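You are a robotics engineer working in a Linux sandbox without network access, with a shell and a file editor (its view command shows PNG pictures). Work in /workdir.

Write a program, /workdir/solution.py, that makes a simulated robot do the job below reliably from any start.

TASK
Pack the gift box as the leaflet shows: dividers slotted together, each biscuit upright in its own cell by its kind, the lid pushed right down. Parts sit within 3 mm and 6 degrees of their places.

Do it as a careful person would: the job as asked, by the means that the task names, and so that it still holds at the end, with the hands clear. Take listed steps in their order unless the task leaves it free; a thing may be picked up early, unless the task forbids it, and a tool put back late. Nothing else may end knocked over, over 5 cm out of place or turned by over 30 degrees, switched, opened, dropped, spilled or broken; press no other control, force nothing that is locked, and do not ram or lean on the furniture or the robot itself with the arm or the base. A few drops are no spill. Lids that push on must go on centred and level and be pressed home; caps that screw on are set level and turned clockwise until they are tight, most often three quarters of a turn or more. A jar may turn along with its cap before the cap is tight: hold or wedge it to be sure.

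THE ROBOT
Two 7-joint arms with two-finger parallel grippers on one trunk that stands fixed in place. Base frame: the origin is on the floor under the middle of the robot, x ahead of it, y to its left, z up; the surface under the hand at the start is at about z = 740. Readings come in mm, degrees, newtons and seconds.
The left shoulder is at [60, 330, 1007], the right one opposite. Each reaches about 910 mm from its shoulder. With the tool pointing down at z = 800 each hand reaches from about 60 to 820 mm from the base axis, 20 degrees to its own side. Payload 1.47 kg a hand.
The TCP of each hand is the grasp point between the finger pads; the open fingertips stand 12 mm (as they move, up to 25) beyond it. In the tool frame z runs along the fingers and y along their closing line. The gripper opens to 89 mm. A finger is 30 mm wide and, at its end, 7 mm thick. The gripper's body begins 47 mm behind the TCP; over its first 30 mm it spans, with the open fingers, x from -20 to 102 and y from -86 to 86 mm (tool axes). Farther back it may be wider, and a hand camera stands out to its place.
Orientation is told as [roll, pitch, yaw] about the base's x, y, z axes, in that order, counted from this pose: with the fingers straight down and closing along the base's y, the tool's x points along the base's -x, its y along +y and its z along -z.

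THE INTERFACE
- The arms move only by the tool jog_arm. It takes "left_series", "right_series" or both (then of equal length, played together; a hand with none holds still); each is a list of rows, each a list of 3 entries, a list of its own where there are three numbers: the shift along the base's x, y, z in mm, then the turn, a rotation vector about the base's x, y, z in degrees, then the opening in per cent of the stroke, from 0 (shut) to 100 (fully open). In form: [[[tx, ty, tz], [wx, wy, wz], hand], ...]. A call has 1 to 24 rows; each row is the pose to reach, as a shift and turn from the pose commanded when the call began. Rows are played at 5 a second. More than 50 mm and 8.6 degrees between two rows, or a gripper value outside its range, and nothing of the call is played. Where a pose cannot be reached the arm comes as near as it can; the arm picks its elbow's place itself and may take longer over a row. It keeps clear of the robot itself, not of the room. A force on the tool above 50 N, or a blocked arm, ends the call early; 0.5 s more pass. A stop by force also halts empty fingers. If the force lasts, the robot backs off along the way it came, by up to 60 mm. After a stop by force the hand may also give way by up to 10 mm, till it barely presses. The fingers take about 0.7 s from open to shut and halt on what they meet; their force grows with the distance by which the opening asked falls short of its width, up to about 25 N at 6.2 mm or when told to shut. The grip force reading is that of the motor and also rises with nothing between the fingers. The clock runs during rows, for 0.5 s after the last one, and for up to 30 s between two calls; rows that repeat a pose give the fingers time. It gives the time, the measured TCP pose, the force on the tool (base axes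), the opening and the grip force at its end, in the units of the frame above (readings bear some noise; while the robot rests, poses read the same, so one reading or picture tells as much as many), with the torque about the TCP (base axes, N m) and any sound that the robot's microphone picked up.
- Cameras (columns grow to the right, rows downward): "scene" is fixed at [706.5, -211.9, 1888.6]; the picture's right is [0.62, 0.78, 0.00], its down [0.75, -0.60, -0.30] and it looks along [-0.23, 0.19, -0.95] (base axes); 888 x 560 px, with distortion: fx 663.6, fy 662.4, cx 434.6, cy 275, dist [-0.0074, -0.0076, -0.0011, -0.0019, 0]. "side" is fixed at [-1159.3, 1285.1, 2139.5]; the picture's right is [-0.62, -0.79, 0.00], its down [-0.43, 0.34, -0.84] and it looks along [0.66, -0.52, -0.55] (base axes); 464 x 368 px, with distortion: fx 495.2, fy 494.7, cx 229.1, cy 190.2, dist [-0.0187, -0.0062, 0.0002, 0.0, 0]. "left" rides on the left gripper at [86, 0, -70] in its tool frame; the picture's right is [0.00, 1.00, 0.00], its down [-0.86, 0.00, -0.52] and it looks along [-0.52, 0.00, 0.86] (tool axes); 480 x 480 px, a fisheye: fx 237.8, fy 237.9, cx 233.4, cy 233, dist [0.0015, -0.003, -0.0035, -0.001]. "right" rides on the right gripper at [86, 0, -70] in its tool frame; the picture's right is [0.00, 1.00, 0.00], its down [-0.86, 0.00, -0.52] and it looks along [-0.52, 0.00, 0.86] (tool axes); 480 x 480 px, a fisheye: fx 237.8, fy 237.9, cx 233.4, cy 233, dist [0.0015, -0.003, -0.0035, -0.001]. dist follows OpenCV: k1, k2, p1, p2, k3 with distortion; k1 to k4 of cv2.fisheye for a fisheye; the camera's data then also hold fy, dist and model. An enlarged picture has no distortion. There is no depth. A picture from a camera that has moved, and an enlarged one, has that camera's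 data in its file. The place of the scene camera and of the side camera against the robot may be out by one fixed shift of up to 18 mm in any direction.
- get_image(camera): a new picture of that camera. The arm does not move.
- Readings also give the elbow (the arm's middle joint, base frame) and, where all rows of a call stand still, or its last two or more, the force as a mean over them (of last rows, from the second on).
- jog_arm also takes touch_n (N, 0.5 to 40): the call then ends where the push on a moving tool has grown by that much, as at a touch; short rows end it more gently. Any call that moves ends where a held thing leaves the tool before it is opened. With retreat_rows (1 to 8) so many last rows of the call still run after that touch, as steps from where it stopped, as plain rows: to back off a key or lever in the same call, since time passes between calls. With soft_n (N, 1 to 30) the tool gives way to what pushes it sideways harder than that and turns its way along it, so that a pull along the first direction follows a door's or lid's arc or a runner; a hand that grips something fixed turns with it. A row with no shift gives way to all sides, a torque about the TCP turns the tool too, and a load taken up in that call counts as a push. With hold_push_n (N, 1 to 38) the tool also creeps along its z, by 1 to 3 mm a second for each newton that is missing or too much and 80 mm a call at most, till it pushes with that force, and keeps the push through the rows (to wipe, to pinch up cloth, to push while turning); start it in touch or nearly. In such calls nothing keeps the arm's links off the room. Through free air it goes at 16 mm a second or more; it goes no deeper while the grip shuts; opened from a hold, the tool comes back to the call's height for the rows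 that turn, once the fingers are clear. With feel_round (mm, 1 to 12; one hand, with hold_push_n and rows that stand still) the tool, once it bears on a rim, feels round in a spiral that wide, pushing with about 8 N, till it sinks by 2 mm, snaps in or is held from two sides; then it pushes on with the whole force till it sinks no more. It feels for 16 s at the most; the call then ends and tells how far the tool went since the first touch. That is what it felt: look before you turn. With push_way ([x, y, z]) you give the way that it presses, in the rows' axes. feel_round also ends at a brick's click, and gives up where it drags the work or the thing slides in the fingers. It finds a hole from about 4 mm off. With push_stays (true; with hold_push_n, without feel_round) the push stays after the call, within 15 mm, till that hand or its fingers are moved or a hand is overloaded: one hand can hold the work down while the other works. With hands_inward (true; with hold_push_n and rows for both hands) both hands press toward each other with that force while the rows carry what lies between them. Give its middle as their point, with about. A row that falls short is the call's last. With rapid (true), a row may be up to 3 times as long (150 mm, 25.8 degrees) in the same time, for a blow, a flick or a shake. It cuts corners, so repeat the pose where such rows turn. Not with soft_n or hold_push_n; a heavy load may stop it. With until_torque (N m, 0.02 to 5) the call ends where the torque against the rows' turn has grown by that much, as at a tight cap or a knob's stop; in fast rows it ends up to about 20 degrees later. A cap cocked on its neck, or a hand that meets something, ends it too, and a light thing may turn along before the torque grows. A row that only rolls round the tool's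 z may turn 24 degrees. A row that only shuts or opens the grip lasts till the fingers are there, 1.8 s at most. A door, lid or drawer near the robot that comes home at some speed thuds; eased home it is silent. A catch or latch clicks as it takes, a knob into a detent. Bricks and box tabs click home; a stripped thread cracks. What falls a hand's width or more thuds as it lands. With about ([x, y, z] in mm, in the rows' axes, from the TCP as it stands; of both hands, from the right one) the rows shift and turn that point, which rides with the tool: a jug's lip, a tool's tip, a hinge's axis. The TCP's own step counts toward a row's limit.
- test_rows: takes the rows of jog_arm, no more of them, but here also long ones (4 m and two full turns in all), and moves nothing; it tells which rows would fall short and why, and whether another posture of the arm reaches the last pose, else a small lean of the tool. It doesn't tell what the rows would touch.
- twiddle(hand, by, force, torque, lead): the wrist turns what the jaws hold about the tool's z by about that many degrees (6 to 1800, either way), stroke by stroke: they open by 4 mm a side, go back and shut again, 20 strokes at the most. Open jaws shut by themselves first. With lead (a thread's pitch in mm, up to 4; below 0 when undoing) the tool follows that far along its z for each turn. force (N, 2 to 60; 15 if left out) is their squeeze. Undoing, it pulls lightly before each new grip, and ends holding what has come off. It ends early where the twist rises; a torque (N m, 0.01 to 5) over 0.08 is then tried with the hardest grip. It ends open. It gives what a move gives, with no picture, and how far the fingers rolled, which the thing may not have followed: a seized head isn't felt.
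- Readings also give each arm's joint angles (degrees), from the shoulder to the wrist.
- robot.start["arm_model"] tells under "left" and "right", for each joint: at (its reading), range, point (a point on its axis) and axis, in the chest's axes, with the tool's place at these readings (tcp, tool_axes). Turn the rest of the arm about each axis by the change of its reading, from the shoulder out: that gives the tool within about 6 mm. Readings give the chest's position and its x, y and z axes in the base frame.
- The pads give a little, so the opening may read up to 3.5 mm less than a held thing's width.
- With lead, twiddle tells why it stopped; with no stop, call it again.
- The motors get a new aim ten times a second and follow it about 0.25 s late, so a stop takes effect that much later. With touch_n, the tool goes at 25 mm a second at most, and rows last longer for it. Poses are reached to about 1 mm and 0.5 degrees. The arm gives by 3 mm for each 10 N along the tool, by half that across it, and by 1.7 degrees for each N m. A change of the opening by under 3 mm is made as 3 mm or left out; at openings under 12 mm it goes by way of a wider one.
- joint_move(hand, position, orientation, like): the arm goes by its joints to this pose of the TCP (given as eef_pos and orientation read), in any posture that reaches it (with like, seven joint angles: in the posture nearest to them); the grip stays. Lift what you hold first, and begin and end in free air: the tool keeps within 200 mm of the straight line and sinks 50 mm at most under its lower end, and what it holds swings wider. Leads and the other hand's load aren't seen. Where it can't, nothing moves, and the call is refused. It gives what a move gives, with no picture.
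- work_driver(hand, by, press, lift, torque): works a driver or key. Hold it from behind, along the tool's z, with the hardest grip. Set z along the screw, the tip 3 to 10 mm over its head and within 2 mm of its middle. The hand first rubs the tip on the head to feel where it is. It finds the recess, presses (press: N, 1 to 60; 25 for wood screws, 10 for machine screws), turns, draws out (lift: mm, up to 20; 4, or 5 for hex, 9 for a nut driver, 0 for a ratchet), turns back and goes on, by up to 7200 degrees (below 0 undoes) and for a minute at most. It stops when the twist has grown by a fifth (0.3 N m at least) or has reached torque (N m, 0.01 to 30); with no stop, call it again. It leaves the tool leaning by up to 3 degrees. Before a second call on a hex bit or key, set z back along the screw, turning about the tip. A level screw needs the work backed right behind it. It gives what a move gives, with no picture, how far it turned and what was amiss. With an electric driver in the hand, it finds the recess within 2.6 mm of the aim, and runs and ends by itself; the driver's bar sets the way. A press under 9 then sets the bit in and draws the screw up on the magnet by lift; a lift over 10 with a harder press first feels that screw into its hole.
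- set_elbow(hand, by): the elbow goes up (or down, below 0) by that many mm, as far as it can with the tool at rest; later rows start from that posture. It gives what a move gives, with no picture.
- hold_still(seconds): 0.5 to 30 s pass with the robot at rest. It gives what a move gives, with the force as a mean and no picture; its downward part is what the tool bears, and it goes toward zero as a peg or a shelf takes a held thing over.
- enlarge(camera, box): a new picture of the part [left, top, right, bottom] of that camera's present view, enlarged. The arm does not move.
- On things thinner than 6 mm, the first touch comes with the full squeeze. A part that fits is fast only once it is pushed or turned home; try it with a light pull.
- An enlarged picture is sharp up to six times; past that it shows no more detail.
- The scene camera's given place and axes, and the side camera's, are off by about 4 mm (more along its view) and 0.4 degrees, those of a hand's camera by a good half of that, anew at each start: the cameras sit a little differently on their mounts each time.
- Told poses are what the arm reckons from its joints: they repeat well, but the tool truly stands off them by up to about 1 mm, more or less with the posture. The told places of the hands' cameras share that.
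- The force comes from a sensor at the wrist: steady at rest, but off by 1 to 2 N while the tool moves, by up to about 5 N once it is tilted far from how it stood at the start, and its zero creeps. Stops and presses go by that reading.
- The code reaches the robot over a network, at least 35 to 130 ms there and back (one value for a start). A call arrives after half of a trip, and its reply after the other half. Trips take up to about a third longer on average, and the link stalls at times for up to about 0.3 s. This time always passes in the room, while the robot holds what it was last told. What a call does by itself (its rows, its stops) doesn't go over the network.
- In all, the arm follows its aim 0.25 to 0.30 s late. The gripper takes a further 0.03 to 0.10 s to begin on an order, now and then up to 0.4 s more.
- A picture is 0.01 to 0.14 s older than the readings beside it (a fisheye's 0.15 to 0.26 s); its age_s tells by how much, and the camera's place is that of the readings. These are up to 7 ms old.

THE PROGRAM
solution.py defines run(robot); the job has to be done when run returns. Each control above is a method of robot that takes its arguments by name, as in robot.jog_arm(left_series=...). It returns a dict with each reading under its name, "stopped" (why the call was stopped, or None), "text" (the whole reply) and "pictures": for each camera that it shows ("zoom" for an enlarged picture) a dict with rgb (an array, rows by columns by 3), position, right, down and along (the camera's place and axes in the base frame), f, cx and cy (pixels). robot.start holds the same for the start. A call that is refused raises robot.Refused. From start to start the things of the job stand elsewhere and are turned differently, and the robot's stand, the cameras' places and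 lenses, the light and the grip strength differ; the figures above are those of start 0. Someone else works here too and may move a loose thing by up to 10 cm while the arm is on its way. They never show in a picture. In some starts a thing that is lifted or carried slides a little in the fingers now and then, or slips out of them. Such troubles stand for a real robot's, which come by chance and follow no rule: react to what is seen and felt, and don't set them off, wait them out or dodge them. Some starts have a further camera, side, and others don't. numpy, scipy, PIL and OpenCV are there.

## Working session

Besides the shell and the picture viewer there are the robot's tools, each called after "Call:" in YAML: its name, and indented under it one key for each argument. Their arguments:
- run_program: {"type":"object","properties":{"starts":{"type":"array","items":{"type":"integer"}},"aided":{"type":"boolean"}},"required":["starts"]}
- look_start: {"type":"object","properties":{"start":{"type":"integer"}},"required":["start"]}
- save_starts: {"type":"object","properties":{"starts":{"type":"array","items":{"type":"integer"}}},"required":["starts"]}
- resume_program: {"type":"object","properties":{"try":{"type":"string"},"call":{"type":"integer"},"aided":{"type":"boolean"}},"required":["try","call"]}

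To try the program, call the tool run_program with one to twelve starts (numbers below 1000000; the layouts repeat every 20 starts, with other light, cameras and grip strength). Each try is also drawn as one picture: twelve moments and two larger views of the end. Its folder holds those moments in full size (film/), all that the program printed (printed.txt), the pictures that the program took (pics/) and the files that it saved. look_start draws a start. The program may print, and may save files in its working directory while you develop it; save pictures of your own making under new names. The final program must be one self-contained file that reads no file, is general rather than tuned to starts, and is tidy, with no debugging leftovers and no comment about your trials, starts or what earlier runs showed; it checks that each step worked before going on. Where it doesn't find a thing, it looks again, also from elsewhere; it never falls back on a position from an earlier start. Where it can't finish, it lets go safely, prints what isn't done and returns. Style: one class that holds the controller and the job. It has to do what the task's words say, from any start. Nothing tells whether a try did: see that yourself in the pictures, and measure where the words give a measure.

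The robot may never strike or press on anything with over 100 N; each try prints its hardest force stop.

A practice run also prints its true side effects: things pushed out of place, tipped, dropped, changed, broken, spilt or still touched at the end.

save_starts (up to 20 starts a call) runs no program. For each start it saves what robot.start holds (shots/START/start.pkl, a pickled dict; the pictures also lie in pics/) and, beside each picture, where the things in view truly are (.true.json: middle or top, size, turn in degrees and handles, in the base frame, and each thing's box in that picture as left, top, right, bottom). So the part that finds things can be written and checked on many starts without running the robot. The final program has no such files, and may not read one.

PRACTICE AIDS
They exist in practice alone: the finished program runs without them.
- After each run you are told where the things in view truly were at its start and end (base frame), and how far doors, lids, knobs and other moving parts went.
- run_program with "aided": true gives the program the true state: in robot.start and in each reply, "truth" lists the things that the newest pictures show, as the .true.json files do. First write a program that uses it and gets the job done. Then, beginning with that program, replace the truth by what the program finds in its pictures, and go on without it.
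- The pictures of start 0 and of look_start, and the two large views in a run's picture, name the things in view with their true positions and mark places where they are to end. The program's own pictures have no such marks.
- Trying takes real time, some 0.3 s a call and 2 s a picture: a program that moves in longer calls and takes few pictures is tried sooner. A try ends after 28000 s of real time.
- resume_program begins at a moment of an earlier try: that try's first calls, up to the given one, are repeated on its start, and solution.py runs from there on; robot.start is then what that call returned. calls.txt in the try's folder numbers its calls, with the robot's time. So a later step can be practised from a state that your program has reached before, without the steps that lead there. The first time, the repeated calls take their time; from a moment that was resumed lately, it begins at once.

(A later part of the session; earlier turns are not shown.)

```bash
cd /workdir && cat src/a_geometry.py src/b_pictures.py
```

```text
"""Packs the biscuit gift box: dividers, biscuits, lid. Lengths are in mm, angles in degrees."""
from contextlib import suppress
from itertools import chain, product
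from types import SimpleNamespace

import cv2
import numpy as np
from scipy.linalg import block_diag
from scipy.optimize import least_squares
from scipy.spatial.transform import Rotation

# The robot.
SIDE = {'left': 1, 'right': -1}
OTHER = {'left': 'right', 'right': 'left'}
SHOULDER = {hand: np.array([60, 330 * side, 1007]) for hand, side in SIDE.items()}
STROKE = 88.8
TOOL_DOWN = np.diag([-1.0, 1.0, -1.0])
WRIST = 247  # behind the TCP
CAMERA_OFFSET = 86  # along the tool's x
X, Y, UP = np.eye(3)

# The work.
TABLE = 740.0
TRAY = TABLE + 10
BOX = np.array([106.0, 80.5, 42.0])  # half length, half width, height
WALL = 3.0
FLOOR = TABLE + 4
RIM = TABLE + BOX[2]
LID = np.array([110.3, 84.8, 23.0])
WINDOW = np.array([93.15, 67.65])
DIVIDER_HEIGHT = 24.0
DIVIDER_THICKNESS = 2.6
LONG, SHORT = 204.0, 153.0
BISCUIT_HALF_HEIGHT = 16.0
LEAFLET, LEAFLET_LEAN = (425, 300), 28

# The leaflet, in its order and in the box's frame. Dividers: length, x, y, turn.
DIVIDERS = [(LONG, 0, 25.5, 0), (LONG, 0, -25.5, 0),
            (SHORT, 0, 0, 90), (SHORT, 51, 0, 90), (SHORT, -51, 0, 90)]
CELLS = {'chocolate': [(76.5, 51), (76.5, -51), (-76.5, 51), (-76.5, -51)],
         'vanilla': [(76.5, 0), (-76.5, 0), (25.5, 51), (-25.5, -51)],
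         'pistachio': [(-25.5, 51), (25.5, -51), (25.5, 0), (-25.5, 0)]}


# ---------------------------------------------------------------- geometry

def pose(place=(0, 0, 0), axes=np.eye(3)):
    result = np.eye(4)
    result[:3, :3], result[:3, 3] = axes, place
    return result


def twist(x=0, y=0, z=0, about_x=0, about_y=0, about_z=0):
    """A shift and a turn (rotation vector) as a pose."""
    return pose((x, y, z), Rotation.from_rotvec([about_x, about_y, about_z], degrees=True).as_matrix())


def level(x, y, z, yaw=0):
    return twist(x, y, z, 0, 0, yaw)


def downward(x, y, z, yaw):
    """The pose of a tool that points straight down."""
    return level(x, y, z, yaw) @ pose(axes=TOOL_DOWN)


def inverse(frame):
    return pose(-frame[:3, :3].T @ frame[:3, 3], frame[:3, :3].T)


def apply(frame, points):
    return np.asarray(points, float) @ frame[:3, :3].T + frame[:3, 3]


def raised(frame, by):
    return level(0, 0, by) @ frame


def unit(vectors):
    vectors = np.asarray(vectors, float)
    return vectors / (np.linalg.norm(vectors, axis=-1, keepdims=True) + 1e-12)


def wrap(angle, period=360):
    return (angle + period / 2) % period - period / 2


def heading(frame):
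    """How far a frame is turned about the vertical, its tilt aside."""
    _, _, z, w = Rotation.from_matrix(frame[:3, :3]).as_quat()
    return wrap(2 * np.degrees(np.arctan2(z, w)))


def tool_yaw(tool):
    return heading(tool @ pose(axes=TOOL_DOWN))


def standing_on(place, axis):
    """A frame at a place whose z is this axis."""
    across = unit(np.cross(axis, (1, 0.01, 0.1)))
    return pose(place, np.column_stack([np.cross(across, axis), across, axis]))


def turn_between(start, end):
    return Rotation.from_matrix(end[:3, :3] @ start[:3, :3].T).as_rotvec(degrees=True)


def angle_between(a, b):
    return np.degrees(np.arccos(np.clip(unit(a) @ unit(b), -1, 1)))


def near(a, b, distance, angle):
    return np.linalg.norm(a[:3, 3] - b[:3, 3]) < distance and np.linalg.norm(turn_between(a, b)) < angle


def apart(a, b):
    """The distance between two points, seen from above."""
    return np.hypot(a[0] - b[0], a[1] - b[1])


def ramp(values, low, high):
    return np.clip((values - low) / (high - low), 0, 1)


def search(score, middle, scatter, rounds):
    """Seeks the best score by rounds of random tries, each drawn round the best of the round before."""
    random = np.random.default_rng(0)
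    steps = random.standard_normal((300, len(scatter))) @ scatter
    for _ in range(rounds):
        tries = middle + steps
        scores = score(tries)
        best = tries[np.argsort(-scores)[:20]]
        steps = random.standard_normal((150, 20)) @ (best - (middle + best.mean(0)) / 2) / np.sqrt(20)
        middle = best.mean(0)
    return middle, scores.max()


def azimuth(hand, place):
    return np.degrees(np.arctan2(place[1] - SHOULDER[hand][1], place[0] - SHOULDER[hand][0]))


def wrist_angle(hand, tool):
    """The last joint's angle when the tool points downward and the elbow is up."""
    return wrap(SIDE[hand] * (180 + tool_yaw(tool) - azimuth(hand, tool[:3, 3])))


def overreach(hand, tool):
    """By how much a pose lies beyond the arm's easy reach."""
    x, y, z = apply(inverse(tool), SHOULDER[hand])
    return max(np.hypot(np.hypot(x, y) - 76, z + WRIST) - 632, 0)


def cramp(hand, tool):
    """By how much a pose brings the wrist too near the shoulder."""
    return max(185 - apart(apply(tool, (0, 0, -WRIST)), SHOULDER[hand]), 0)


def fingertip(opening):
    """How far the fingertips stand beyond the TCP."""
    return np.interp(opening, [0, 22, 42, 53, 67, 89], [24.4, 25.1, 23.8, 22.4, 19.4, 12.2])


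def hand_blocks(opening):
    """One half of a hand as blocks in the tool's frame, each given by two corners: from the fingertip to the wrist."""
    tip, half = fingertip(opening), opening / 2
    return np.array([[(-15, 0, tip - 16), (15, half + 8.5, tip)], [(-15, 0, tip - 40), (15, half + 13, tip - 16)],
                     [(-20, 0, -47), (20, half + 28, tip - 38)], [(-40, 0, -130), (108, 62, -47)],
                     [(-55, 0, -330), (55, 55, -130)]])


def hand_points(tool, opening):
    """Points all over a hand."""
    shares = np.array(list(product(np.linspace(0, 1, 4), np.linspace(-1, 1, 5), np.linspace(0, 1, 5))))
    return apply(tool, np.vstack([low + (high - low) * shares for low, high in hand_blocks(opening)]))


def clearance(tool, opening, points):
    """The gap between a hand and the nearest of these points; below 0 where one is inside it."""
    local, blocks = apply(inverse(tool), points)[:, None], hand_blocks(opening)
    gaps = np.maximum(blocks[:, 0] - local, local - blocks[:, 1])
    gaps[..., 1] = np.abs(local[..., 1]) - blocks[:, 1, 1]
    return (np.linalg.norm(np.maximum(gaps, 0), axis=-1) + np.minimum(gaps.max(-1), 0)).min(initial=1000)


def sweep(hand, start, goal, wrist_now, step):
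    """Poses on the straight way to a goal; they spin the way that keeps the wrist off its stop."""
    wrist = wrist_angle(hand, goal) - wrist_now
    swing = azimuth(hand, goal[:3, 3]) - azimuth(hand, start[:3, 3]) + SIDE[hand] * wrist
    spin = swing + wrap(tool_yaw(goal) - tool_yaw(start) - swing)
    spun = level(0, 0, 0, spin) @ start
    lean = spun[:3, :3].T @ turn_between(spun, goal)
    shift = goal[:3, 3] - start[:3, 3]
    count = int(max(np.linalg.norm(shift) / step, (abs(spin) + np.linalg.norm(lean)) / 8.3)) + 1
    return [pose(start[:3, 3] + shift * share, (level(0, 0, 0, spin * share) @ start @ twist(0, 0, 0, *lean * share))[:3, :3])
            for share in np.arange(1, count + 1) / count]


# ---------------------------------------------------------------- pictures

def make_view(picture, tool, opening, mount):
    """A hand camera's picture with its geometry; mount corrects the camera's told pose."""
    axes = Rotation.from_matrix(np.column_stack([picture['right'], picture['down'], picture['along']]))
    told = pose(picture['position'], axes.as_matrix())
    view = SimpleNamespace(told=told, camera=told @ mount, tool=tool, opening=opening,
                           rgb=cv2.GaussianBlur(picture['rgb'].astype(np.float32), (0, 0), 0.6),
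                           focal=np.array([picture['f'], picture['fy']]),
                           centre=np.array([picture['cx'], picture['cy']]), lens=picture['dist'])
    view.eye = view.camera[:3, 3]
    free = np.zeros(view.rgb.shape[:2], np.uint8)
    cv2.circle(free, tuple(np.int32(view.centre)), 250, 1, -1)
    free[int(view.centre[1]) + 130:] = 0
    tip, half = fingertip(opening), opening / 2
    for side in (1, -1):
        for part in (((tip, 8), (tip - 38, 13)), ((tip - 36, 22), (-47, max(22, 58 - half)))):
            corners = [(x, side * (half + y), z) for x in (-15, 16) for z, thick in part for y in (0, thick)]
            cv2.fillConvexPoly(free, cv2.convexHull(np.int32(project(view, apply(tool, corners)) + 0.5)), 0)
    view.free = free.astype(np.float32)
    return view


def align(view, box):
    """Corrects a view's camera so that the box, as measured in that view, comes to lie in this frame."""
    view.camera = box @ inverse(view.box) @ view.camera
    view.eye = view.camera[:3, 3]


def lens_factor(view, angle):
    return np.polyval([*view.lens[::-1], 1], angle ** 2)


def project(view, points):
    local = apply(inverse(view.camera), points)
    radius = np.linalg.norm(local[..., :2], axis=-1) + 1e-9
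    angle = np.minimum(np.arctan2(radius, local[..., 2]), 1.35)
    return local[..., :2] * (angle * lens_factor(view, angle) / radius)[..., None] * view.focal + view.centre


def sight(view, pixels):
    """The unit rays through these pixels, in the base frame."""
    flat = (pixels - view.centre) / view.focal
    angle = bent = np.linalg.norm(flat, axis=-1) + 1e-12
    for _ in range(4):
        angle = bent / lens_factor(view, angle)
    local = np.concatenate([flat * (np.sin(angle) / bent)[..., None], np.cos(angle)[..., None]], -1)
    return local @ view.camera[:3, :3].T


def sample(image, pixels):
    pixels = np.asarray(pixels, np.float32)
    values = cv2.remap(image, pixels.reshape(-1, pixels.shape[-2], 2), None, cv2.INTER_LINEAR)
    return values.reshape(pixels.shape[:-1] + image.shape[2:])


def colours(rgb):
    """Brightness, warmth (blue to red) and tint (green to magenta), all as logarithms.

    Shade and the light's colour move the first two, but hardly the tint."""
    red, green, blue = np.moveaxis(np.log(rgb + 6), -1, 0)
    return np.stack([(red + green + blue) / 3, red - blue, red + blue - 2 * green], -1)


def plan(view, height, middle, reach, grain):
    """The picture laid out on a level plane: its points, their colours and which are seen."""
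    steps = np.arange(-reach, reach + grain / 2, grain)
    x, y = np.meshgrid(middle[0] + steps, middle[1] + steps)
    points = np.dstack([x, y, np.full_like(x, height)])
    pixels = project(view, points)
    return points, colours(sample(view.rgb, pixels)), sample(view.free, pixels) > 0.99
```

```bash
cd /workdir && cat src/c_shapes.py src/e_dividers.py
```

```text
# ---------------------------------------------------------------- box, lid, leaflet

def oblong(size, profile):
    """The magenta box or lid, with its frame under its middle; profile lists its side's corners as (inset, height)."""
    def outline(eye):
        for out, way, half, reach in ((X, Y, size[0], size[1] - 7), (Y, X, size[1], size[0] - 7)):
            for sign in (1, -1):
                inset, height = max(profile, key=lambda p: (half - p[0] - sign * eye @ out) / (eye[2] - p[1]))
                for step in np.linspace(-reach, reach, int(reach / 1.5)):
                    yield sign * out * (half - inset) + way * step + UP * height, way, sign * out

    return SimpleNamespace(size=size, outline=outline, tint=1)


def plate(length):
    """A yellow divider, with its frame in its middle."""
    def outline(eye):
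        for way, first, second in ((X, Y, UP), (UP, X, Y), (Y, UP, X)):
            reach = max(half @ way - 4, 0.4)
            for a, b in product((first, -first), (second, -second)):
                if (eye @ a > half @ first) != (eye @ b > half @ second):
                    for step in np.linspace(-reach, reach, max(int(reach / 1.5), 5)):
                        yield (a + b) * half + way * step, way, b if eye @ a > half @ first else a

    half = np.array([length, DIVIDER_THICKNESS, DIVIDER_HEIGHT]) / 2
    return SimpleNamespace(outline=outline, tint=-1)


BOX_SHAPE = oblong(BOX, [(0, 0), (0, BOX[2] - 1.7), (1, BOX[2])])
LID_SHAPE = oblong(LID, [(0, 0), (0, LID[2])])


def trace(view, form, frame, reach):
    """Seeks the step in tint within reach pixels of each point of a shape's silhouette."""
    points, along, outward = map(np.array, zip(*form.outline(apply(inverse(frame), view.eye))))
    pixels = project(view, apply(frame, points))
    tangent = unit(project(view, apply(frame, points + along)) - pixels)
    normal = tangent[:, ::-1] * [-1, 1]
    normal *= np.sign(np.sum((project(view, apply(frame, points + outward)) - pixels) * normal, 1))[:, None]
    steps = np.arange(-reach - 2, reach + 2.01, 0.25)
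    lines = pixels[:, None] + normal[:, None] * steps[:, None]
    rgb = np.mean([sample(view.rgb, lines + tangent[:, None] * side) for side in (-0.6, 0, 0.6)], 0)
    tint = np.clip(form.tint * colours(rgb)[..., 2], -0.12, 0.55)
    ink = form.tint * rgb @ [1, -2, 1]
    steps, drop, slope = steps[8:-8], tint[:, 2:-14] - tint[:, 14:-2], ink[:, 5:-11] - ink[:, 11:-5]
    coarse = np.argmax(drop * (1 - 0.4 * (steps / reach) ** 2), 1)
    fine = np.argmax(np.where(np.abs(steps - steps[coarse, None]) <= 1.5, slope, 0), 1).clip(2, len(steps) - 3)
    index = np.arange(len(points))
    before, peak, after = (slope[index, fine + k] for k in (-2, 0, 2))
    offset = steps[fine] + 0.5 * np.clip(0.5 * (before - after) / np.minimum(before - 2 * peak + after, -1e-6), -1, 1)
    seen = np.min([sample(view.free, pixels + normal * k) for k in (-2, 0, 2.5)], 0) > 0.5
    found = seen & (drop[index, coarse] > (0.17 if form.tint > 0 else 0.12)) & (peak >= np.maximum(before, after))
    return SimpleNamespace(points=points[found], along=along[found], seen=points[seen], seen_along=along[seen],
                           rays=sight(view, pixels + normal * offset[:, None])[found] @ view.camera[:3, :3])


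def misfit(edges, camera, frame):
    """By how many pixels the traced edges miss the shape."""
    local = inverse(camera) @ frame
    planes = unit(np.cross(apply(local, edges.points), edges.along @ local[:3, :3].T))
    return 238 * np.sum(planes * edges.rays, 1)


def tamed(errors):
    """Errors in pixels, shrunk where they are large, so that stray edges count for little."""
    return 0.5 * np.arcsinh(errors / 0.5)


def fit_shape(views, form, frame, spread, reaches=(8, 4, 2)):
    """Fits a shape to its edges. spread tells how far it may be off in each of its own six freedoms.

    Returns its frame, or None where the pictures don't bear it out."""
    spread = np.array(spread, float)
    free = np.flatnonzero(spread)
    change = np.zeros(6)

    def errors(values):
        change[free] = values
        moved = frame @ twist(*change)
        return np.concatenate([tamed(misfit(t, v.camera, moved)) for t, v in zip(traces, views)] + [values / spread[free]])

    for reach in reaches:
        traces = [trace(view, form, frame @ twist(*change), reach) for view in views]
        result = least_squares(errors, change[free])
        change[free] = result.x
    seen = np.vstack([t.seen_along for t in traces]).sum(0)
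    fitting = np.vstack([t.along for t in traces])[np.abs(result.fun[:-len(free)]) < tamed(1.2)].sum(0)
    ends_missing = spread[0] and fitting[1:].sum() < max(2, 0.2 * seen[1:].sum())
    if ends_missing or fitting.sum() < 0.4 * seen.sum() or fitting[0] < 15:
        return None
    return frame @ twist(*change)


def fit_mount(views, box):
    """Finds how the camera sits on the hand from views of the box; returns that, the box and the misfit."""
    values = np.zeros(9)

    def unpack(x):
        return twist(*x[:6]), box @ level(x[6], x[7], 0, x[8])

    def errors(x):
        mount, frame = unpack(x)
        return np.concatenate([misfit(t, v.told @ mount, frame) for t, v in zip(traces, views)]
                              + [x[:3] / 2, x[3:6] / 0.1])

    for reach in (9, 4, 2):
        mount, frame = unpack(values)
        for view in views:
            view.camera = view.told @ mount
        traces = [trace(view, BOX_SHAPE, frame, reach) for view in views]
        values = least_squares(errors, values, loss='soft_l1', f_scale=0.3).x
    mount, frame = unpack(values)
    share = min(np.sum(np.abs(misfit(t, v.told @ mount, frame)) < 1) / max(len(t.seen), 1) for t, v in zip(traces, views))
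    return mount, frame, share


def seek_frame(view, lid, base=TABLE):
    """Finds the box, or the lid, which looks like it but has a ribbon, anywhere in a view and at about this height."""
    form = LID_SHAPE if lid else BOX_SHAPE
    top, band, grain = form.size[2], 16 if lid else 4, 3
    magenta = 0
    for height, weight in ((top - 1, 0.6), (top - 6 if lid else 8, 0.4)):
        points, colour, seen = plan(view, base + height, view.eye, 450, grain)
        magenta = magenta + weight * np.where(seen, ramp(colour[..., 2], 0.15, 0.5), 0.4)
    x, y = np.meshgrid(*[np.arange(-48, 49) * grain] * 2)
    candidates = []
    for yaw in range(0, 180, 3):
        local = apply(level(0, 0, 0, -yaw), np.dstack([x, y, 0 * x]))
        ring = np.abs(np.max(np.abs(local[..., :2]) - form.size[:2], -1) + band / 2) < band / 2
        score = cv2.matchTemplate(np.float32(magenta), np.float32(ring / ring.sum()), cv2.TM_CCORR)
        for _ in range(2):
            _, best, _, (column, row) = cv2.minMaxLoc(score)
            candidates.append((best, *points[row + 48, column + 48, :2], yaw))
            cv2.circle(score, (column, row), 40, 0, -1)
    tried = []
    for best, x, y, yaw in sorted(candidates, reverse=True):
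        if best < 0.55 or len(tried) == 5:
            break
        if any(apart((x, y), other) < 12 and abs(wrap(yaw - other[2], 180)) < 5 for other in tried):
            continue
        tried.append((x, y, yaw))
        frame = fit_shape([view], form, level(x, y, base, yaw), (20, 20, 15, 8 * lid, 8 * lid, 10), (12, 8, 4, 2))
        if frame is not None and ribboned(view, form, frame) == lid and (lid or abs(frame[2, 3] - TABLE) < 13):
            return frame
    return None


def ribboned(view, form, frame):
    """Whether a ribbon crosses the long sides near their middle."""
    spots = [(x, side * (form.size[1] - 2), form.size[2]) for side in (1, -1) for x in range(-30, 31, 2)]
    pixels = project(view, apply(frame, spots))
    return bool(np.sum((colours(sample(view.rgb, pixels))[:, 2] < 0) & (sample(view.free, pixels) > 0.5)) >= 4)


def within(frame, half, points, margin=0):
    """Which points lie over an oblong."""
    return np.all(np.abs(apply(inverse(frame), points)[..., :2]) < np.add(half[:2], margin), -1)


def blobs(mask, points, least):
    """The points of each patch of a plan that has at least so many of them."""
    count, labels, stats, _ = cv2.connectedComponentsWithStats(np.uint8(mask))
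    return [points[labels == k] for k in range(1, count) if stats[k, cv2.CC_STAT_AREA] >= least]


def seek_leaflet(views, box):
    """Points all over the leaflet, which leans back from the longest near edge of the largest white patch."""
    paper = False
    for view in views:
        points, colour, seen = plan(view, TABLE + 1, box[:3, 3], 560, 3)
        wood = np.median(colour[seen & within(box, BOX, points, 60) & ~within(box, BOX, points, 20)], 0)
        white = colour[..., 0] - wood[0] - 0.6 * (colour[..., 1] - wood[1])
        paper = paper | (seen & (white > 0.55) & (np.abs(colour[..., 2]) < 0.2))
    paper &= ~within(box, BOX, points, 3) & (points[..., 0] > box[0, 3])
    paper = cv2.morphologyEx(np.uint8(paper), cv2.MORPH_OPEN, np.ones((3, 3)))
    patches = blobs(cv2.morphologyEx(paper, cv2.MORPH_CLOSE, np.ones((3, 3))), points, 1500)
    if not patches:
        return None
    hull = cv2.approxPolyDP(cv2.convexHull(np.float32(max(patches, key=len)[:, :2])), 7, True)[:, 0]
    start, end = max(zip(hull, np.roll(hull, -1, 0)), key=lambda edge: edge[0][1] - edge[1][1])
    left_end = level(*start, TABLE, np.degrees(np.arctan2(*(start - end))) * -1)
    across, up = np.meshgrid(np.arange(0, LEAFLET[0] + 1, 12), np.arange(0, LEAFLET[1] + 1, 12))
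    lean = np.radians(LEAFLET_LEAN)
    return apply(left_end, np.dstack([up * np.sin(lean), -across, up * np.cos(lean)])).reshape(-1, 3)


def covers(points, eye, place):
    """Whether a sheet, given by points all over it, stands in the line of sight to a place."""
    ray = unit(place - eye)
    return np.linalg.norm(np.cross(points - eye, ray), axis=1).min(initial=1000) < 10


def hide_lid(view, lid):
    """Takes what a lid's frame and ribbon cover out of a view; its window stays."""
    rows, columns = np.indices(view.free.shape)
    rays = sight(view, np.dstack([columns, rows])) @ lid[:3, :3]
    eye = apply(inverse(lid), view.eye)
    top, bottom = (np.abs(eye + rays * (height - eye[2]) / np.minimum(rays[..., 2:], -1e-3))[..., :2]
                   for height in (LID[2], 0))
    window = np.all(top < WINDOW - 2, -1) & (top[..., 0] > 11) & np.all(bottom < LID[:2] - 6, -1)
    beside = np.any(top > LID[:2] + 2, -1) & np.any(bottom > LID[:2] + 2, -1)
    view.free *= window | beside


def rim_points(frame, half, heights):
    """Points round an oblong at these heights."""
    points = [(a, b) for a in np.linspace(-1, 1, 27) for b in (-1, 1)]
    points += [point[::-1] for point in points]
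    return apply(frame, [(a * half[0], b * half[1], z) for a, b in points for z in heights])


# ---------------------------------------------------------------- loose dividers

def yellowness(colour):
    return ramp(colour[..., 2], -0.04, -0.2) * ramp(colour[..., 1], -0.3, 0)


def seek_dividers(view, length, height=TRAY + DIVIDER_HEIGHT / 2):
    """Yellow strips as long as a divider: the frame at the middle of each, how well it suits and how broad it is."""
    grain = 2
    points, colour, seen = plan(view, height, view.eye, 360, grain)
    yellow, cells = np.float32(yellowness(colour) * seen), length / grain
    candidates = []
    for yaw in np.arange(0, 180, 1.5):
        turn = cv2.getRotationMatrix2D((len(yellow) // 2,) * 2, yaw, 1)
        turned, places = (cv2.warpAffine(np.float32(image), turn, yellow.shape) for image in (yellow, points))
        pieces, spots, broad = (cv2.blur(turned, size) for size in ((11, 1), (5, 3), (int(cells) | 1, 13)))
        line = np.sort([np.roll(pieces, round(share * cells), 1) for share in np.linspace(-0.41, 0.41, 8)], 0)[:2].mean(0)
        beyond = np.maximum(*(np.roll(spots, side * round(0.53 * cells + 3), 1) for side in (1, -1)))
        score = line + 0.2 * broad - 0.5 * beyond
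        for peak in zip(*np.nonzero((score > 0.55) & (score == cv2.dilate(score, np.ones((9, 31)))))):
            candidates.append(SimpleNamespace(place=places[peak], frame=level(*places[peak], yaw),
                                              score=score[peak], breadth=broad[peak]))
    strips = []
    for strip in sorted(candidates, key=lambda strip: -strip.score):
        if not any(lies_along(strip.frame, other.frame, 14) for other in strips):
            strips.append(strip)
    return strips


def lies_along(frame, other, distance):
    """Whether one strip lies on the line of another."""
    return within(other, (80, distance), frame[:3, 3]) and abs(frame[:3, 0] @ other[:3, 0]) > np.cos(np.radians(20))


def fit_divider(views, length, frame):
    """Searches for a divider round a frame; returns the best frame and its score."""
    def moved(tries):
        turns = Rotation.from_matrix(frame[:3, :3]) * Rotation.from_euler('xyz', tries[..., 3:], degrees=True)
        return apply(frame, tries[..., :3]), turns.as_matrix()

    def step(view, image, points, outward):
        inner, outer = (sample(image, project(view, points + outward * k)) for k in (-1, 1))
        return np.mean(np.tanh((outer[..., 1] - inner[..., 1]) / 0.2) * inner[..., 2] * outer[..., 2], 1)

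    def score(tries):
        middle, axes = moved(tries)
        middle, along, normal, up = (part[:, None] for part in (middle, *axes.transpose(2, 0, 1)))
        line = middle + np.linspace(-0.47, 0.47, 14)[:, None] * length * along
        across = middle + np.array([[-8], [0], [8]]) * up
        total = 0
        for view, image in zip(views, images):
            out = unit(np.cross(along, view.eye - middle))
            corner = sum(np.sign(np.sum(out * way, -1, keepdims=True)) * way * size / 2
                         for way, size in ((normal, DIVIDER_THICKNESS), (up, DIVIDER_HEIGHT)))
            face = sample(image, project(view, np.hstack([line + up * 7, line - up * 7])))
            total = total + 0.3 * np.mean(face[..., 0] * face[..., 2], 1)
            for side in (1, -1):
                total += 0.25 * step(view, image, line + side * corner, side * 1.5 * out)
                total += 0.1 * step(view, image, across + side * along * length / 2, side * 2.5 * along)
        return total / len(views)

    images = [np.float32(np.dstack([yellowness(colour), colour[..., 2].clip(-0.5, 0), view.free]))
              for view in views for colour in [colours(view.rgb)]]
    best, worth = search(score, np.zeros(6), np.diag([9, 6, 6, 20, 4, 3]), 14)
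    return pose(*moved(best)), worth


def slot_depth(views, length, frame):
    """How plainly a divider's slots show where they belong in this frame."""
    spots, side = ((-51, 0, 51), 1) if length == LONG else ((-25.5, 25.5), -1)
    points = apply(frame, [[[(x + beside, 0, side * z) for z in (5, 7, 9, 11)] for x in spots] for beside in (0, -6, 6)])
    steps = []
    for view in views:
        slot, *beside = colours(sample(view.rgb, project(view, points))) * CONTRAST
        steps.append(np.linalg.norm(slot - beside, axis=-1).min(0).mean(-1))
    return np.max(steps, 0).min()


def shows_whole(views, length, frame):
    """Whether a divider's edges show in each sixth of its length."""
    traces = [trace(view, plate(length), frame, 2) for view in views]
    fitting = [t.points[np.abs(misfit(t, v.camera, frame)) < 1.2] for t, v in zip(traces, views)]
    fitting, seen = (np.histogram(np.vstack(points)[:, 0], 6, (-length / 2, length / 2))[0]
                     for points in (fitting, [t.seen for t in traces]))
    return np.all(fitting >= 0.25 * seen + 2)


def settle_divider(views, length, frame):
    return fit_shape(views, plate(length), frame, (5, 5, 5, 20, 3, 3), (5, 3, 2))


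def size_up_divider(views, length, rough):
    """A divider's frame from close views, however it lies, with z toward its top edge. None if it isn't there."""
    fits = [fit_divider(views, length, rough @ twist(about_x=roll)) for roll in range(0, 180, 45)]
    for frame, _ in sorted(fits, key=lambda fit: -fit[1]):
        frame = settle_divider(views, length, frame)
        if frame is not None and shows_whole(views, length, frame):
            frame = max(frame, frame @ twist(about_x=180), key=lambda frame: slot_depth(views, length, frame))
            if slot_depth(views, length, frame) > 0.4:
                return frame
    return None


def crowding(views, tool, width, opening):
    """The share of the fingers' room, beside a divider this wide, that looks yellow or magenta in all views."""
    aside = np.outer((1, -1), np.arange(width / 2 + 2.5, opening / 2 + 10, 1.5)).ravel()
    points = apply(tool, list(product(range(-17, 18, 5), aside, fingertip(opening) - np.arange(0, 22, 4))))
    taken = 1
    for view in views:
        pixels = project(view, points)
        colour = colours(sample(view.rgb, pixels))
        taken = np.minimum(taken, yellowness(colour) + ramp(colour[:, 2], 0.25, 0.5) + 1 - sample(view.free, pixels))
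    return taken.mean()
```

```bash
cd /workdir && cat src/d_biscuits.py; cat dev/tail.py dev/build.sh dev/sum.sh dev/lab.py dev/res.py
```

```text
# ---------------------------------------------------------------- biscuits

# A biscuit as rings (radius, height over its middle): the iced top and the paper cup.
ICING = np.array([(19.4, -1.2), (19.5, 4.5), (18.2, 8.2), (14.8, 12.2), (8, 15.2), (0, 16)])
CUP = np.array([(17, -16), (20.6, -1.5)])
AROUND = np.column_stack([f(np.linspace(0, 2 * np.pi, 32, endpoint=False)) for f in (np.cos, np.sin)])
SKIN = np.array([(*way * radius, height) for radius, height in (*ICING, *CUP) for way in AROUND[::2]])
CONTRAST = np.array([2.0, 2.5, 3.5])  # the weights of brightness, warmth and tint
PATCH, PATCH_GRAIN = 60, 0.5


def likeness(colour, kind):
    """How well colours suit a kind's icing, the icing of any kind (None) or the paper 'cup', from 0 to 1."""
    warmth, tint = colour[..., 1], colour[..., 2]
    if kind is None:
        return np.max([likeness(colour, other) for other in CELLS], 0)
    if kind == 'cup':
        return ramp(warmth, 0.5, 0.25) * ramp(np.abs(tint), 0.25, 0.12) * ramp(colour[..., 0], 3.6, 4.2)
    if kind == 'pistachio':
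        return ramp(tint, -0.4, -0.65)
    if kind == 'vanilla':
        return ramp(tint, -0.06, -0.16) * ramp(tint, -0.7, -0.55)
    return ramp(tint, 0.04, 0.12) * ramp(tint, 0.55, 0.4) * ramp(warmth, -0.2, 0.1)


def seek_biscuits(view, height=TRAY + 18):
    """Round patches of a biscuit's size and colour: (kind, place); the kind is None where only the cup shows."""
    grain = 2
    points, colour, seen = plan(view, height, view.eye, 420, grain)
    smooth, inside = (cv2.GaussianBlur(colour, (0, 0), size / grain) for size in (2, 6))
    rings = [np.roll(smooth, tuple(np.int32(way * 28 / grain)), (0, 1)) for way in AROUND[::2]]
    contrasts = np.sort([np.linalg.norm((inside - ring) * CONTRAST, axis=-1).clip(0, 1.5) for ring in rings], 0)
    score = cv2.GaussianBlur(np.float32(contrasts[:8].mean(0)), (0, 0), 2)
    darker = np.median([ring[..., 0] for ring in rings], 0) - inside[..., 0]
    whole = cv2.erode(np.uint8(seen), cv2.getStructuringElement(cv2.MORPH_ELLIPSE, (19, 19)), borderValue=0) > 0
    found = []
    for row, column in np.argwhere((score > 0.45) & (score == cv2.dilate(score, np.ones((17, 17)))) & whole):
        core = smooth[row - 5:row + 6, column - 5:column + 6]
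        likes = {kind: likeness(core, kind).mean() for kind in CELLS}
        likes['chocolate'] *= darker[row, column] > -0.35
        kind = max(likes, key=likes.get)
        if likes[kind] + likeness(core, 'cup').mean() * (darker[row, column] < -0.25) > 0.4:
            found.append((kind if likes[kind] > 0.2 else None, points[row, column]))
    return found


def face_on(view, place, kind):
    """The part of a view round a place, as if seen face on."""
    toward = unit(view.eye - place)
    across = unit(np.cross(toward, view.camera[:3, 1]))
    frame = pose(place, np.column_stack([across, np.cross(toward, across), toward]))
    x, y = np.meshgrid(*[np.arange(-PATCH, PATCH, PATCH_GRAIN)] * 2)
    pixels = project(view, apply(frame, np.dstack([x, y, 0 * x])))
    colour = colours(cv2.GaussianBlur(sample(view.rgb, pixels), (0, 0), 0.8))
    smooth = cv2.GaussianBlur(colour, (0, 0), 1.5)
    return SimpleNamespace(frame=frame, distance=np.linalg.norm(view.eye - place), free=sample(view.free, pixels),
                           colour=np.float32(colour * CONTRAST),
                           likes=[np.float32(likeness(smooth, part)) for part in (kind, 'cup')])


def silhouette(patch, rings, places, axes):
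    """The outline of a stack of rings in a patch, for many poses at once: poses by directions by 2."""
    places, axes = apply(inverse(patch.frame), places), axes @ patch.frame[:3, :3]
    ways = np.column_stack([AROUND, np.zeros(len(AROUND))])
    radial = unit(ways - (axes @ ways.T)[..., None] * axes[:, None])
    points = (places[:, None, None] + rings[:, 1:] * axes[:, None, None] + rings[:, :1] * radial[:, :, None])
    flat = points[..., :2] * patch.distance / (patch.distance - points[..., 2:])
    outermost = np.argmax(np.einsum('pkri,ki->pkr', flat, AROUND), -1)
    return np.take_along_axis(flat, outermost[..., None, None], 2)[:, :, 0]


def evidence(patch, places, axes):
    """How well a patch bears out each of many poses of a biscuit; about 1 for a true one."""
    def read(image, points):
        return sample(image, (points + PATCH) / PATCH_GRAIN)

    outlines = [silhouette(patch, rings, places, axes) for rings in (ICING, CUP)]
    facing = axes @ patch.frame[:3, 2]
    total = 0
    for own, other, like, in_front in zip(outlines, outlines[::-1], patch.likes, (facing > 0, facing <= 0)):
        beyond = np.max(own @ AROUND.T - np.sum(other * AROUND, -1)[:, None], -1)
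        shown = np.where(in_front[:, None], 1, ramp(beyond, 0.5, 2.5)) * read(patch.free, own)
        step = np.linalg.norm(read(patch.colour, own - AROUND * 1.1) - read(patch.colour, own + AROUND * 1.1), axis=-1)
        inner, outer = read(like, own - AROUND * 2.5), read(like, own + AROUND * 2.5)
        worth = np.tanh(step) * (0.4 + 0.6 * inner) + 0.25 * (inner - outer) - 0.25
        total = total + np.mean(shown * worth, 1) * np.where(in_front, 1, 0.6)
    return total


def fit_biscuit(views, kind, place, axis, spread, sway, rounds=10):
    """Searches round a pose; spread (3 by 3) scales the random shifts, sway the random turns of the axis."""
    def score(tries):
        return np.mean([evidence(patch, tries[:, :3], unit(tries[:, 3:])) for patch in patches], 0)

    patches = [face_on(view, place, kind) for view in views]
    best, worth = search(score, np.concatenate([place, axis]), block_diag(spread, np.radians(sway) * np.eye(3)), rounds)
    return SimpleNamespace(kind=kind, place=best[:3], axis=unit(best[3:]), score=worth)


def size_up_biscuit(views, kind, place):
    """The pose of a biscuit near a place: flat on its base or its top, tilted or on its side. None if there's none."""
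    flat = fit_biscuit(views, kind, place, UP if kind else -UP, np.diag([4, 4, 7]), 0)
    free = fit_biscuit(views, kind, flat.place, flat.axis, np.eye(3) * 2, 15, 14)
    if free.score < 0.6 or kind is None:
        starts = [-flat.axis] + [np.append(way, 0) for way in AROUND[::4]]
        free = max([free] + [fit_biscuit(views, kind, place, axis, np.diag([5, 5, 7]), 18, 14) for axis in starts],
                   key=lambda biscuit: biscuit.score)
    best = free if angle_between(free.axis, flat.axis) > 10 and free.score > flat.score + 0.04 else flat
    return best if best.score > 0.35 else None


def seated_biscuit(views, kind, middle):
    """Where a biscuit of this kind stands upright in the cell with this middle, or None if none does."""
    biscuit = fit_biscuit(views, kind, middle, UP, np.diag([2.5, 2.5, 0]), 0, 6)
    top = biscuit.place + [(*way * radius, 14) for way in AROUND for radius in (5, 10, 14)]
    iced = np.mean([likeness(colours(sample(view.rgb, project(view, top))), kind) for view in views])
    return biscuit.place if biscuit.score > 0.38 and iced > 0.7 and apart(biscuit.place, middle) < 7.5 else None


def seek_change(before, after):
    """The place in the box where two views of it from one pose differ by a biscuit. None if nowhere."""
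    x, y = np.meshgrid(*[np.arange(8 - half, half - 8, 2.0) for half in BOX[:2]])
    points = np.dstack([x, y, np.full_like(x, 30)])
    old, new = (cv2.GaussianBlur(colours(sample(view.rgb, project(view, apply(view.box, points)))), (0, 0), 1)
                for view in (before, after))
    change = np.linalg.norm((new - old - np.median(new - old, (0, 1))) * CONTRAST, axis=-1)
    change = cv2.GaussianBlur(ramp(change, 0.3, 0.8), (0, 0), 6, borderType=cv2.BORDER_CONSTANT)
    return apply(after.box, points.reshape(-1, 3)[change.argmax()]) if change.max() > 0.4 else None


# ======================= development only =======================
import pickle as _pk, functools as _ft, sys as _sys, traceback as _tb
np.set_printoptions(suppress=True, precision=2, linewidth=200)
_LOG = open('log.txt', 'w', buffering=1)
_P = [None]
def _log(*a): print('%6.1f' % _P[0].now['time'], *a, file=_LOG)
def _fmt(x):
    if isinstance(x, np.ndarray) and x.shape == (4, 4):
        return 'T(%.1f %.1f %.1f|%.1f t%.1f)' % (*x[:3, 3], heading(x) if x[2, 2] > 0.01 else tool_yaw(x), np.degrees(np.arccos(min(1, abs(x[2, 2])))))
    if isinstance(x, SimpleNamespace):
        if hasattr(x, 'rgb'): return 'v%s' % getattr(x, 'n', '?')
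        if hasattr(x, 'frame'): return 'D(%s s%.2f b%.2f)' % (_fmt(x.frame), getattr(x, 'score', 0), getattr(x, 'breadth', 0))
        if hasattr(x, 'score'): return 'B(%s %s t%.0f s%.2f)' % (x.kind, x.place.round(1), angle_between(x.axis, UP), x.score)
        if hasattr(x, 'outline'): return 'S%d' % (2 * x.size[0]) if hasattr(x, 'size') else 'plate'
        if hasattr(x, 'place'): return 'R(%s)' % x.place.round(1)
    if isinstance(x, (list, tuple)): return '[' + ' '.join(_fmt(y) for y in x[:14]) + ']'
    if isinstance(x, np.ndarray): return str(x.round(1)).replace('\n', '') if x.size < 10 else 'arr'
    if isinstance(x, float): return '%.2f' % x
    return str(x)
def _wrap(f, name, method, enter=True):
    if isinstance(f, staticmethod): return f
    @_ft.wraps(f)
    def g(*a, **k):
        b = a[1:] if method else a
        if enter: _log('>', name, *map(_fmt, b))
        try: r = f(*a, **k)
        except Exception as e:
            if name.startswith(('pack_', 'get_ready')): _log(_tb.format_exc() if not isinstance(e, RuntimeError) else 'ERROR %s' % e)
            raise
        _log('<' if enter else ' ', name, *([] if enter else map(_fmt, b[:3])), '=', _fmt(r))
        return r
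    return g
_QUIET = set('tool width holds play way move feel grip rise travel stops park easiest either_way look effort awkwardness missed lies_free middle obstacles seek_lid find clamp close_in lift look_from look_down look_over view_box pack is_loose seated best_grip pinch put_back'.split())
for _n, _f in list(vars(Packer).items()):
    if callable(_f) and not _n.startswith('_') and _n not in _QUIET: setattr(Packer, _n, _wrap(_f, _n, True))
for _n in ('fit_shape', 'size_up_biscuit', 'seek_frame', 'seek_biscuits', 'seek_dividers', 'size_up_divider', 'seated_biscuit', 'seek_change'):
    globals()[_n] = _wrap(globals()[_n], _n, False, False)
_fm = fit_mount
def fit_mount(*a):
    r = _fm(*a); _log('  mount', r[0][:3, 3], Rotation.from_matrix(r[0][:3, :3]).as_rotvec(degrees=True), _fmt(r[1]), round(r[2], 2)); return r
class _Robot:
    def __init__(s, r): s.r = r; s.start = r.start; s.Refused = r.Refused; s.pic = None; s.calls = 0
    def __getattr__(s, n):
        def g(**k):
            s.calls += 1
            r = getattr(s.r, n)(**k)
            if n == 'get_image': s.pic = r
            if n in ('jog_arm', 'joint_move'):
                h = k.get('hand') or ('left' if 'left_series' in k else 'right')
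                snd = [l[:90] for l in r['text'].split('\n') if any(w in l for w in ('thud', 'click', 'crack', 'short'))]
                if r['stopped'] or snd or 'touch_n' in k:
                    _log('  call', s.calls, h, r[h + '_eef_pos'], r[h + '_orientation'], 'F', r[h + '_force'], 'M', r[h + '_moment'], 'w', r[h + '_grip_width'], (r['stopped'] or '')[:120], *snd)
            return r
        return g
_look = Packer.look
_N = [0]
_LAST = {}
def _inhand(s, hand, r):
    if not s.holds(hand) or not r.get('truth'): return []
    T = s.tool(hand)
    t = min(r['truth'], key=lambda t: np.linalg.norm(t['centre'] - apply(T, (0, 0, 28))))
    return ['HELD', t['name'][:9], apply(inverse(T), t['centre']).round(1), 'yaw', round(wrap(t['yaw'] - tool_yaw(T), 180), 1), 'tilt', t['tilt'], 'F', s.now[hand + '_gripper_force']]
def _look2(s, hand):
    v = _look(s, hand); _N[0] += 1; v.n = _N[0]; r = s.robot.pic
    _pk.dump(dict(pic=r['pictures'][hand], truth=r.get('truth'), now={k: x for k, x in s.now.items() if k.startswith(hand)}, hand=hand, mount=s.mount[hand], box=s.box, leaflet=s.leaflet, slots=list(s.slots)), open('v%d.pkl' % v.n, 'wb'))
    _log('  look v%d' % v.n, 'call', s.robot.calls, hand, _fmt(v.tool), 'w', s.width(hand), 'J3 %.0f' % s.now[hand + '_joint angles'][2], *_inhand(s, hand, r))
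    return v
Packer.look = _look2
def _new(robot):
    p = Packer(_Robot(robot)); _P[0] = p
    return p
def run(robot):
    p = _new(robot)
    try: p.pack()
    except Exception: _tb.print_exc(); _log(_tb.format_exc())
#!/bin/bash
# build.sh final | dev [extra file]
cd /workdir
if [ "$1" = final ]; then cat src/[a-z]_*.py > solution.py; else cat src/[a-z]_*.py dev/tail.py $2 > solution.py; fi
python3 -m py_compile solution.py && wc -l solution.py
#!/bin/bash
# sum.sh run from to : compact log
awk -v a=${2:-0} -v b=${3:-99999} '$1+0>=a && $1+0<=b' /workdir/runs/$1/log.txt | grep -v "${4:-look v\|fit_shape\|see_box\|seek_frame\|> lower_div\|> take_div\|> find_div}" | cut -c1-${W:-190}
import glob,pickle,sys,time
sys.path.insert(0,'/workdir/dev')
from mont import mont
for f in sorted(glob.glob('/workdir/src/[a-f]_*.py')): exec(compile(open(f).read(),f,'exec'),globals())
np.set_printoptions(suppress=True,precision=2,linewidth=220)
def rundir(s): return sorted(glob.glob(f'/workdir/runs/*_start{s}'))[-1]
def loadv(f,mount=np.eye(4)):
    d=pickle.load(open(f if f.endswith('.pkl') else f+'.pkl','rb')); h=d['hand']; n=d['now']
    T=pose(n[h+'_eef_pos'],Rotation.from_euler('xyz',n[h+'_orientation'],degrees=True).as_matrix()@TOOL_DOWN)
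    v=make_view(d['pic'],T,n[h+'_grip_width'],d.get('mount',mount)); v.truth=d.get('truth'); v.hand=h; v.now=n
    return v
def coll(s,name): return loadv(glob.glob(f'/workdir/runs/01[012]_start{s}')[0]+'/'+name)
def bgr(v,g=0.8): return np.clip(255*(v.rgb[:,:,::-1]/255.)**g,0,255).astype(np.uint8).copy()
def show(ims,cols,size=None): mont(ims,'/workdir/v/m.png',cols,size)
def dots(im,uv,col,k=1,r=1):
    for p in np.reshape(uv,(-1,2)): cv2.circle(im,(int((p[0]+.5)*k*16-8),int((p[1]+.5)*k*16-8)),int(r*16),col,-1,cv2.LINE_AA,4)
def label(im,t): cv2.putText(im,str(t),(3,13),0,0.45,(0,255,255),1); return im
def overlay(v,form,frame,k=1,reach=3):
    im=cv2.resize(bgr(v),None,fx=k,fy=k,interpolation=cv2.INTER_CUBIC)
    P=np.array([q[0] for q in form.outline(apply(inverse(frame),v.eye))]); dots(im,project(v,apply(frame,P)),(255,0,0),k,0.8)
    t=trace(v,form,frame,reach)
    if len(t.rays): dots(im,project(v,v.eye+100*t.rays@v.camera[:3,:3].T),(0,255,0),k,0.8)
    return im
def old(f,T=None,w=38,mount=np.eye(4)):
    d=pickle.load(open(f+'.pkl','rb')); pic=list(d['pictures'].values())[0]
    R=Rotation.from_matrix(np.column_stack([pic['right'],pic['down'],pic['along']])).as_matrix()
    v=make_view(pic,pose(pic['position'],R)@inverse(pose(CAMERA_PLACE,CAMERA_AXES)),w,mount); v.truth=d.get('truth'); return v
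def patch(v,c,half=40,g=0.4):
    a=unit(np.subtract(c,v.eye)); r=unit(np.cross(v.camera[:3,1],a)); d=np.cross(a,r)
    s=np.arange(-half,half,g); return sample(v.rgb,project(v,np.array(c)+s[None,:,None]*r+s[:,None,None]*d))

def L(d,n): return loadv(f'{rundir(d) if "_" not in str(d) else "/workdir/runs/"+d}/v{n}')
exec(open('/workdir/dev/u4.py').read().split("if __name__")[0])
import os,re
ims=[]
for r in sorted(glob.glob('/workdir/runs/'+sys.argv[1]+'_*')):
    log=open(r+'/log.txt').read().split('\n'); ev=[]
    for l in log:
        w=l.split()
        if len(w)<3: continue
        t=w[0].split('.')[0]
        if w[1]=='DROP': ev.append('DROP%s@%s'%(w[3],t))
        elif w[1]=='ERROR' or 'Traceback' in l: ev.append('ERR@'+t)
        elif w[1]=='call' and ('left the' in l or 'leaves' in l or 'no longer' in l or 'slip' in l): ev.append('SLIP@'+t)
        elif w[1]=='<' and w[2] in ('take_divider','scoop_divider','insert_divider','take_biscuit','measure_biscuit','take_lid','put_lid_on','turn_divider','turn_biscuit','meet') and w[4] in ('None','False'): ev.append(w[2]+'-@'+t)
        elif w[1]=='>' and w[2] in ('scoop_divider','turn_biscuit','shift_biscuit','clear_box'): ev.append(w[2]+'@'+t)
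        elif w[1]=='size_up_divider' and w[-1]=='None': ev.append('sz-@'+t)
    ev.append('drags%d'%sum('> drag_biscuit' in l for l in log))
    n=max(int(f[1:-4]) for f in os.listdir(r) if re.match(r'v\d+\.pkl',f)); v=loadv(f'{r}/v{n}'); box=pickle.load(open(f'{r}/v{n}.pkl','rb'))['box']
    o=''
    if v.truth:
        try:
            e=offsets(v,box); o='off '+' '.join('%.1f'%x for x in sorted([np.hypot(*x) for x in e.values()])[::-1][:3])+' n%d'%len(e)
        except Exception: pass
    print(r.split('start')[1],o,' '.join(ev).replace('_divider','D').replace('_biscuit','B'),open(r+'/printed.txt').read()[:100].strip())
    f=cv2.imread(r+'/film.png'); ims.append(label(cv2.resize(f[600:,:640],(480,300),interpolation=cv2.INTER_AREA),r.split('start')[1]))
show(ims,4)
```

```bash
cd /workdir && W=230 dev/sum.sh 027_start152 255 380 | head -90
```

```text
 258.0   size_up_divider [v47 v48 v49] 153.00 T(408.6 -167.8 762.0|-96.0 t0.0) = T(409.3 -151.8 761.3|-94.7 t7.7)
 258.0 > reach_divider right [v47 v48 v49] [T(409.1 -149.5 778.2|-94.7 t7.7) T(404.8 -199.8 784.9|-94.7 t7.7) T(413.4 -99.1 771.4|-94.7 t7.7)] 2.60 0
 261.4   call 160 right [409.4, -149.3, 778.3] [1.6, -7.7, -94.8] F [0.0, 0.1, 0.7] M [0.03, -0.01, 0.01] w 20.1 
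 263.5 < reach_divider = True
 266.0 < take_divider = T(-0.0 0.0 17.2|0.0 t0.0)
 266.0 < fetch_divider = [right T(-0.0 0.0 17.2|0.0 t0.0)]
 266.0 > insert_divider right 153.00 T(-0.0 0.0 17.2|0.0 t0.0) T(-51.0 0.0 16.0|90.0 t0.0)
 267.8   call 165 right [536.8, -0.4, 783.6] [0.1, 0.1, -96.4] F [-0.1, 0.0, 0.5] M [0.01, -0.02, 0.01] w 2.3 stopped in row 16 (right hand): the force on the tool changed by as much as was asked; the commanded pose now lies on th
 271.8 < lower_divider = False
 274.1   call 169 right [538.3, -0.2, 772.6] [-0.1, -0.4, -96.8] F [-0.4, 0.1, 1.0] M [0.03, -0.09, 0.0] w 2.3 stopped in row 18 (right hand): the force on the tool changed by as much as was asked; the commanded pose now lies on t
 278.8   call 170 right [538.1, -0.3, 772.6] [-0.2, -0.4, -96.8] F [-0.3, -0.1, 1.0] M [0.01, -0.03, 0.01] w 2.3 stopped in row 2 (right hand): the force on the tool changed by as much as was asked; the commanded pose now lies on 
 280.1 < lower_divider = True
 281.1 > check_divider right 153.00 T(-51.0 0.0 16.0|90.0 t0.0)
 283.8 < check_divider = True
 283.8 < insert_divider = True
 283.8 < pack_dividers = None
 283.8 > pack_biscuits
 290.9 > find_biscuit chocolate
 293.4 > lift_elbow left T(469.4 326.5 1060.4|90.0 t0.2)
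 295.5 < lift_elbow = True
 295.5   seek_biscuits v54 = [[chocolate [738.  117.1 768. ]] [vanilla [228.  163.1 768. ]] [pistachio [430.  163.1 768. ]] [pistachio [336.  179.1 768. ]] [None [714.  189.1 768. ]] [pistachio [502.  205.1 768. ]] [pistachio [580
 295.5   size_up_biscuit [v54] chocolate [502.  377.1 768. ] = B(chocolate [506.1 380.2 747.1] t0 s0.58)
 295.5 < find_biscuit = [left B(chocolate [504.6 374.  764. ] t0 s0.58)]
 295.5 > fetch_biscuit left chocolate B(chocolate [504.6 374.  764. ] t0 s0.58)
 295.5 > measure_biscuit left B(chocolate [504.6 374.  764. ] t0 s0.58)
 302.9   size_up_biscuit [v55 v56 v57] chocolate [504.6 374.  764. ] = B(chocolate [504.4 373.7 767.1] t10 s0.62)
 302.9 < measure_biscuit = B(chocolate [504.4 373.7 767.1] t10 s0.62)
 302.9 > take_biscuit left B(chocolate [504.4 373.7 767.1] t10 s0.62) T(501.8 376.4 787.7|100.3 t10.3) 58
 306.1   call 190 left [501.9, 376.4, 788.0] [-6.0, 8.3, 99.7] F [0.3, 0.2, 0.5] M [-0.02, 0.06, -0.02] w 58.1 
 311.7 < take_biscuit = T(-0.1 0.0 21.4|0.0 t0.2)
 311.7 < fetch_biscuit = [left T(-0.1 0.0 21.4|0.0 t0.2)]
 311.7 > place_biscuit left [76.50 51] T(-0.1 0.0 21.4|0.0 t0.2)
 316.8   call 197 left [405.8, -38.7, 806.9] [-0.1, -0.1, -6.4] F [0.1, 0.0, 0.4] M [0.0, 0.03, -0.02] w 41.4 
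 321.1 < place_biscuit = None
 322.7   seated_biscuit [v59] chocolate [406.4 -38.7 760. ] = None
 322.7   seated_biscuit [v59] chocolate [418.1  62.7 760. ] = None
 322.7   seated_biscuit [v59] chocolate [558.4 -56.2 760. ] = None
 322.7   seated_biscuit [v59] chocolate [570.1  45.1 760. ] = None
 322.7 > clear_box left v53
 326.2   seek_change v53 v60 = [406.8 -41.5 770. ]
 326.2 > measure_biscuit left R([406.8 -41.5 770. ])
 331.9   size_up_biscuit [v61 v62 v63] None [406.8 -41.5 770. ] = B(None [398.8 -37.6 770.2] t81 s0.65)
 331.9 < measure_biscuit = B(None [398.8 -37.6 770.2] t81 s0.65)
 331.9 > shift_biscuit left B(None [398.8 -37.6 770.2] t81 s0.65)
 331.9 > take_biscuit left B(None [398.8 -37.6 770.2] t81 s0.65) T(399.5 -31.7 792.5|-6.6 t0.0) 48
 340.7   call 212 left [399.9, -32.3, 797.0] [-0.3, 0.1, -6.7] F [0.1, 0.6, 0.9] M [-0.04, 0.02, -0.01] w 47.5 stopped in row 7 (left hand): the force on the tool changed by as much as was asked; the commanded pose now lies on the
 343.5 < take_biscuit = None
 343.5 < shift_biscuit = None
 347.8   seek_change v53 v64 = [406.5 -39.9 770. ]
 347.8 > measure_biscuit left R([406.5 -39.9 770. ])
 353.5   size_up_biscuit [v65 v66 v67] None [406.5 -39.9 770. ] = B(None [398.8 -38.  770.1] t81 s0.67)
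 353.5 < measure_biscuit = B(None [398.8 -38.  770.1] t81 s0.67)
 353.5 > shift_biscuit left B(None [398.8 -38.  770.1] t81 s0.67)
 353.5 > take_biscuit left B(None [398.8 -38.  770.1] t81 s0.67) T(399.5 -32.0 792.5|-6.6 t0.0) 48
 362.4   call 225 left [400.9, -32.3, 797.1] [0.0, 0.1, -6.5] F [0.6, 0.5, 1.1] M [-0.09, 0.08, 0.0] w 47.5 stopped in row 7 (left hand): the force on the tool changed by as much as was asked; the commanded pose now lies on the 
 365.3 < take_biscuit = None
 365.3 < shift_biscuit = None
 369.6   seek_change v53 v68 = [406.8 -40.1 770. ]
 369.6 > measure_biscuit left R([406.8 -40.1 770. ])
 375.2   size_up_biscuit [v69 v70 v71] None [406.8 -40.1 770. ] = B(None [399.  -37.3 769.9] t82 s0.66)
 375.2 < measure_biscuit = B(None [399.  -37.3 769.9] t82 s0.66)
 375.2 > shift_biscuit left B(None [399.  -37.3 769.9] t82 s0.66)
 375.2 > take_biscuit left B(None [399.  -37.3 769.9] t82 s0.66) T(399.7 -31.3 792.5|-6.5 t0.0) 48
```

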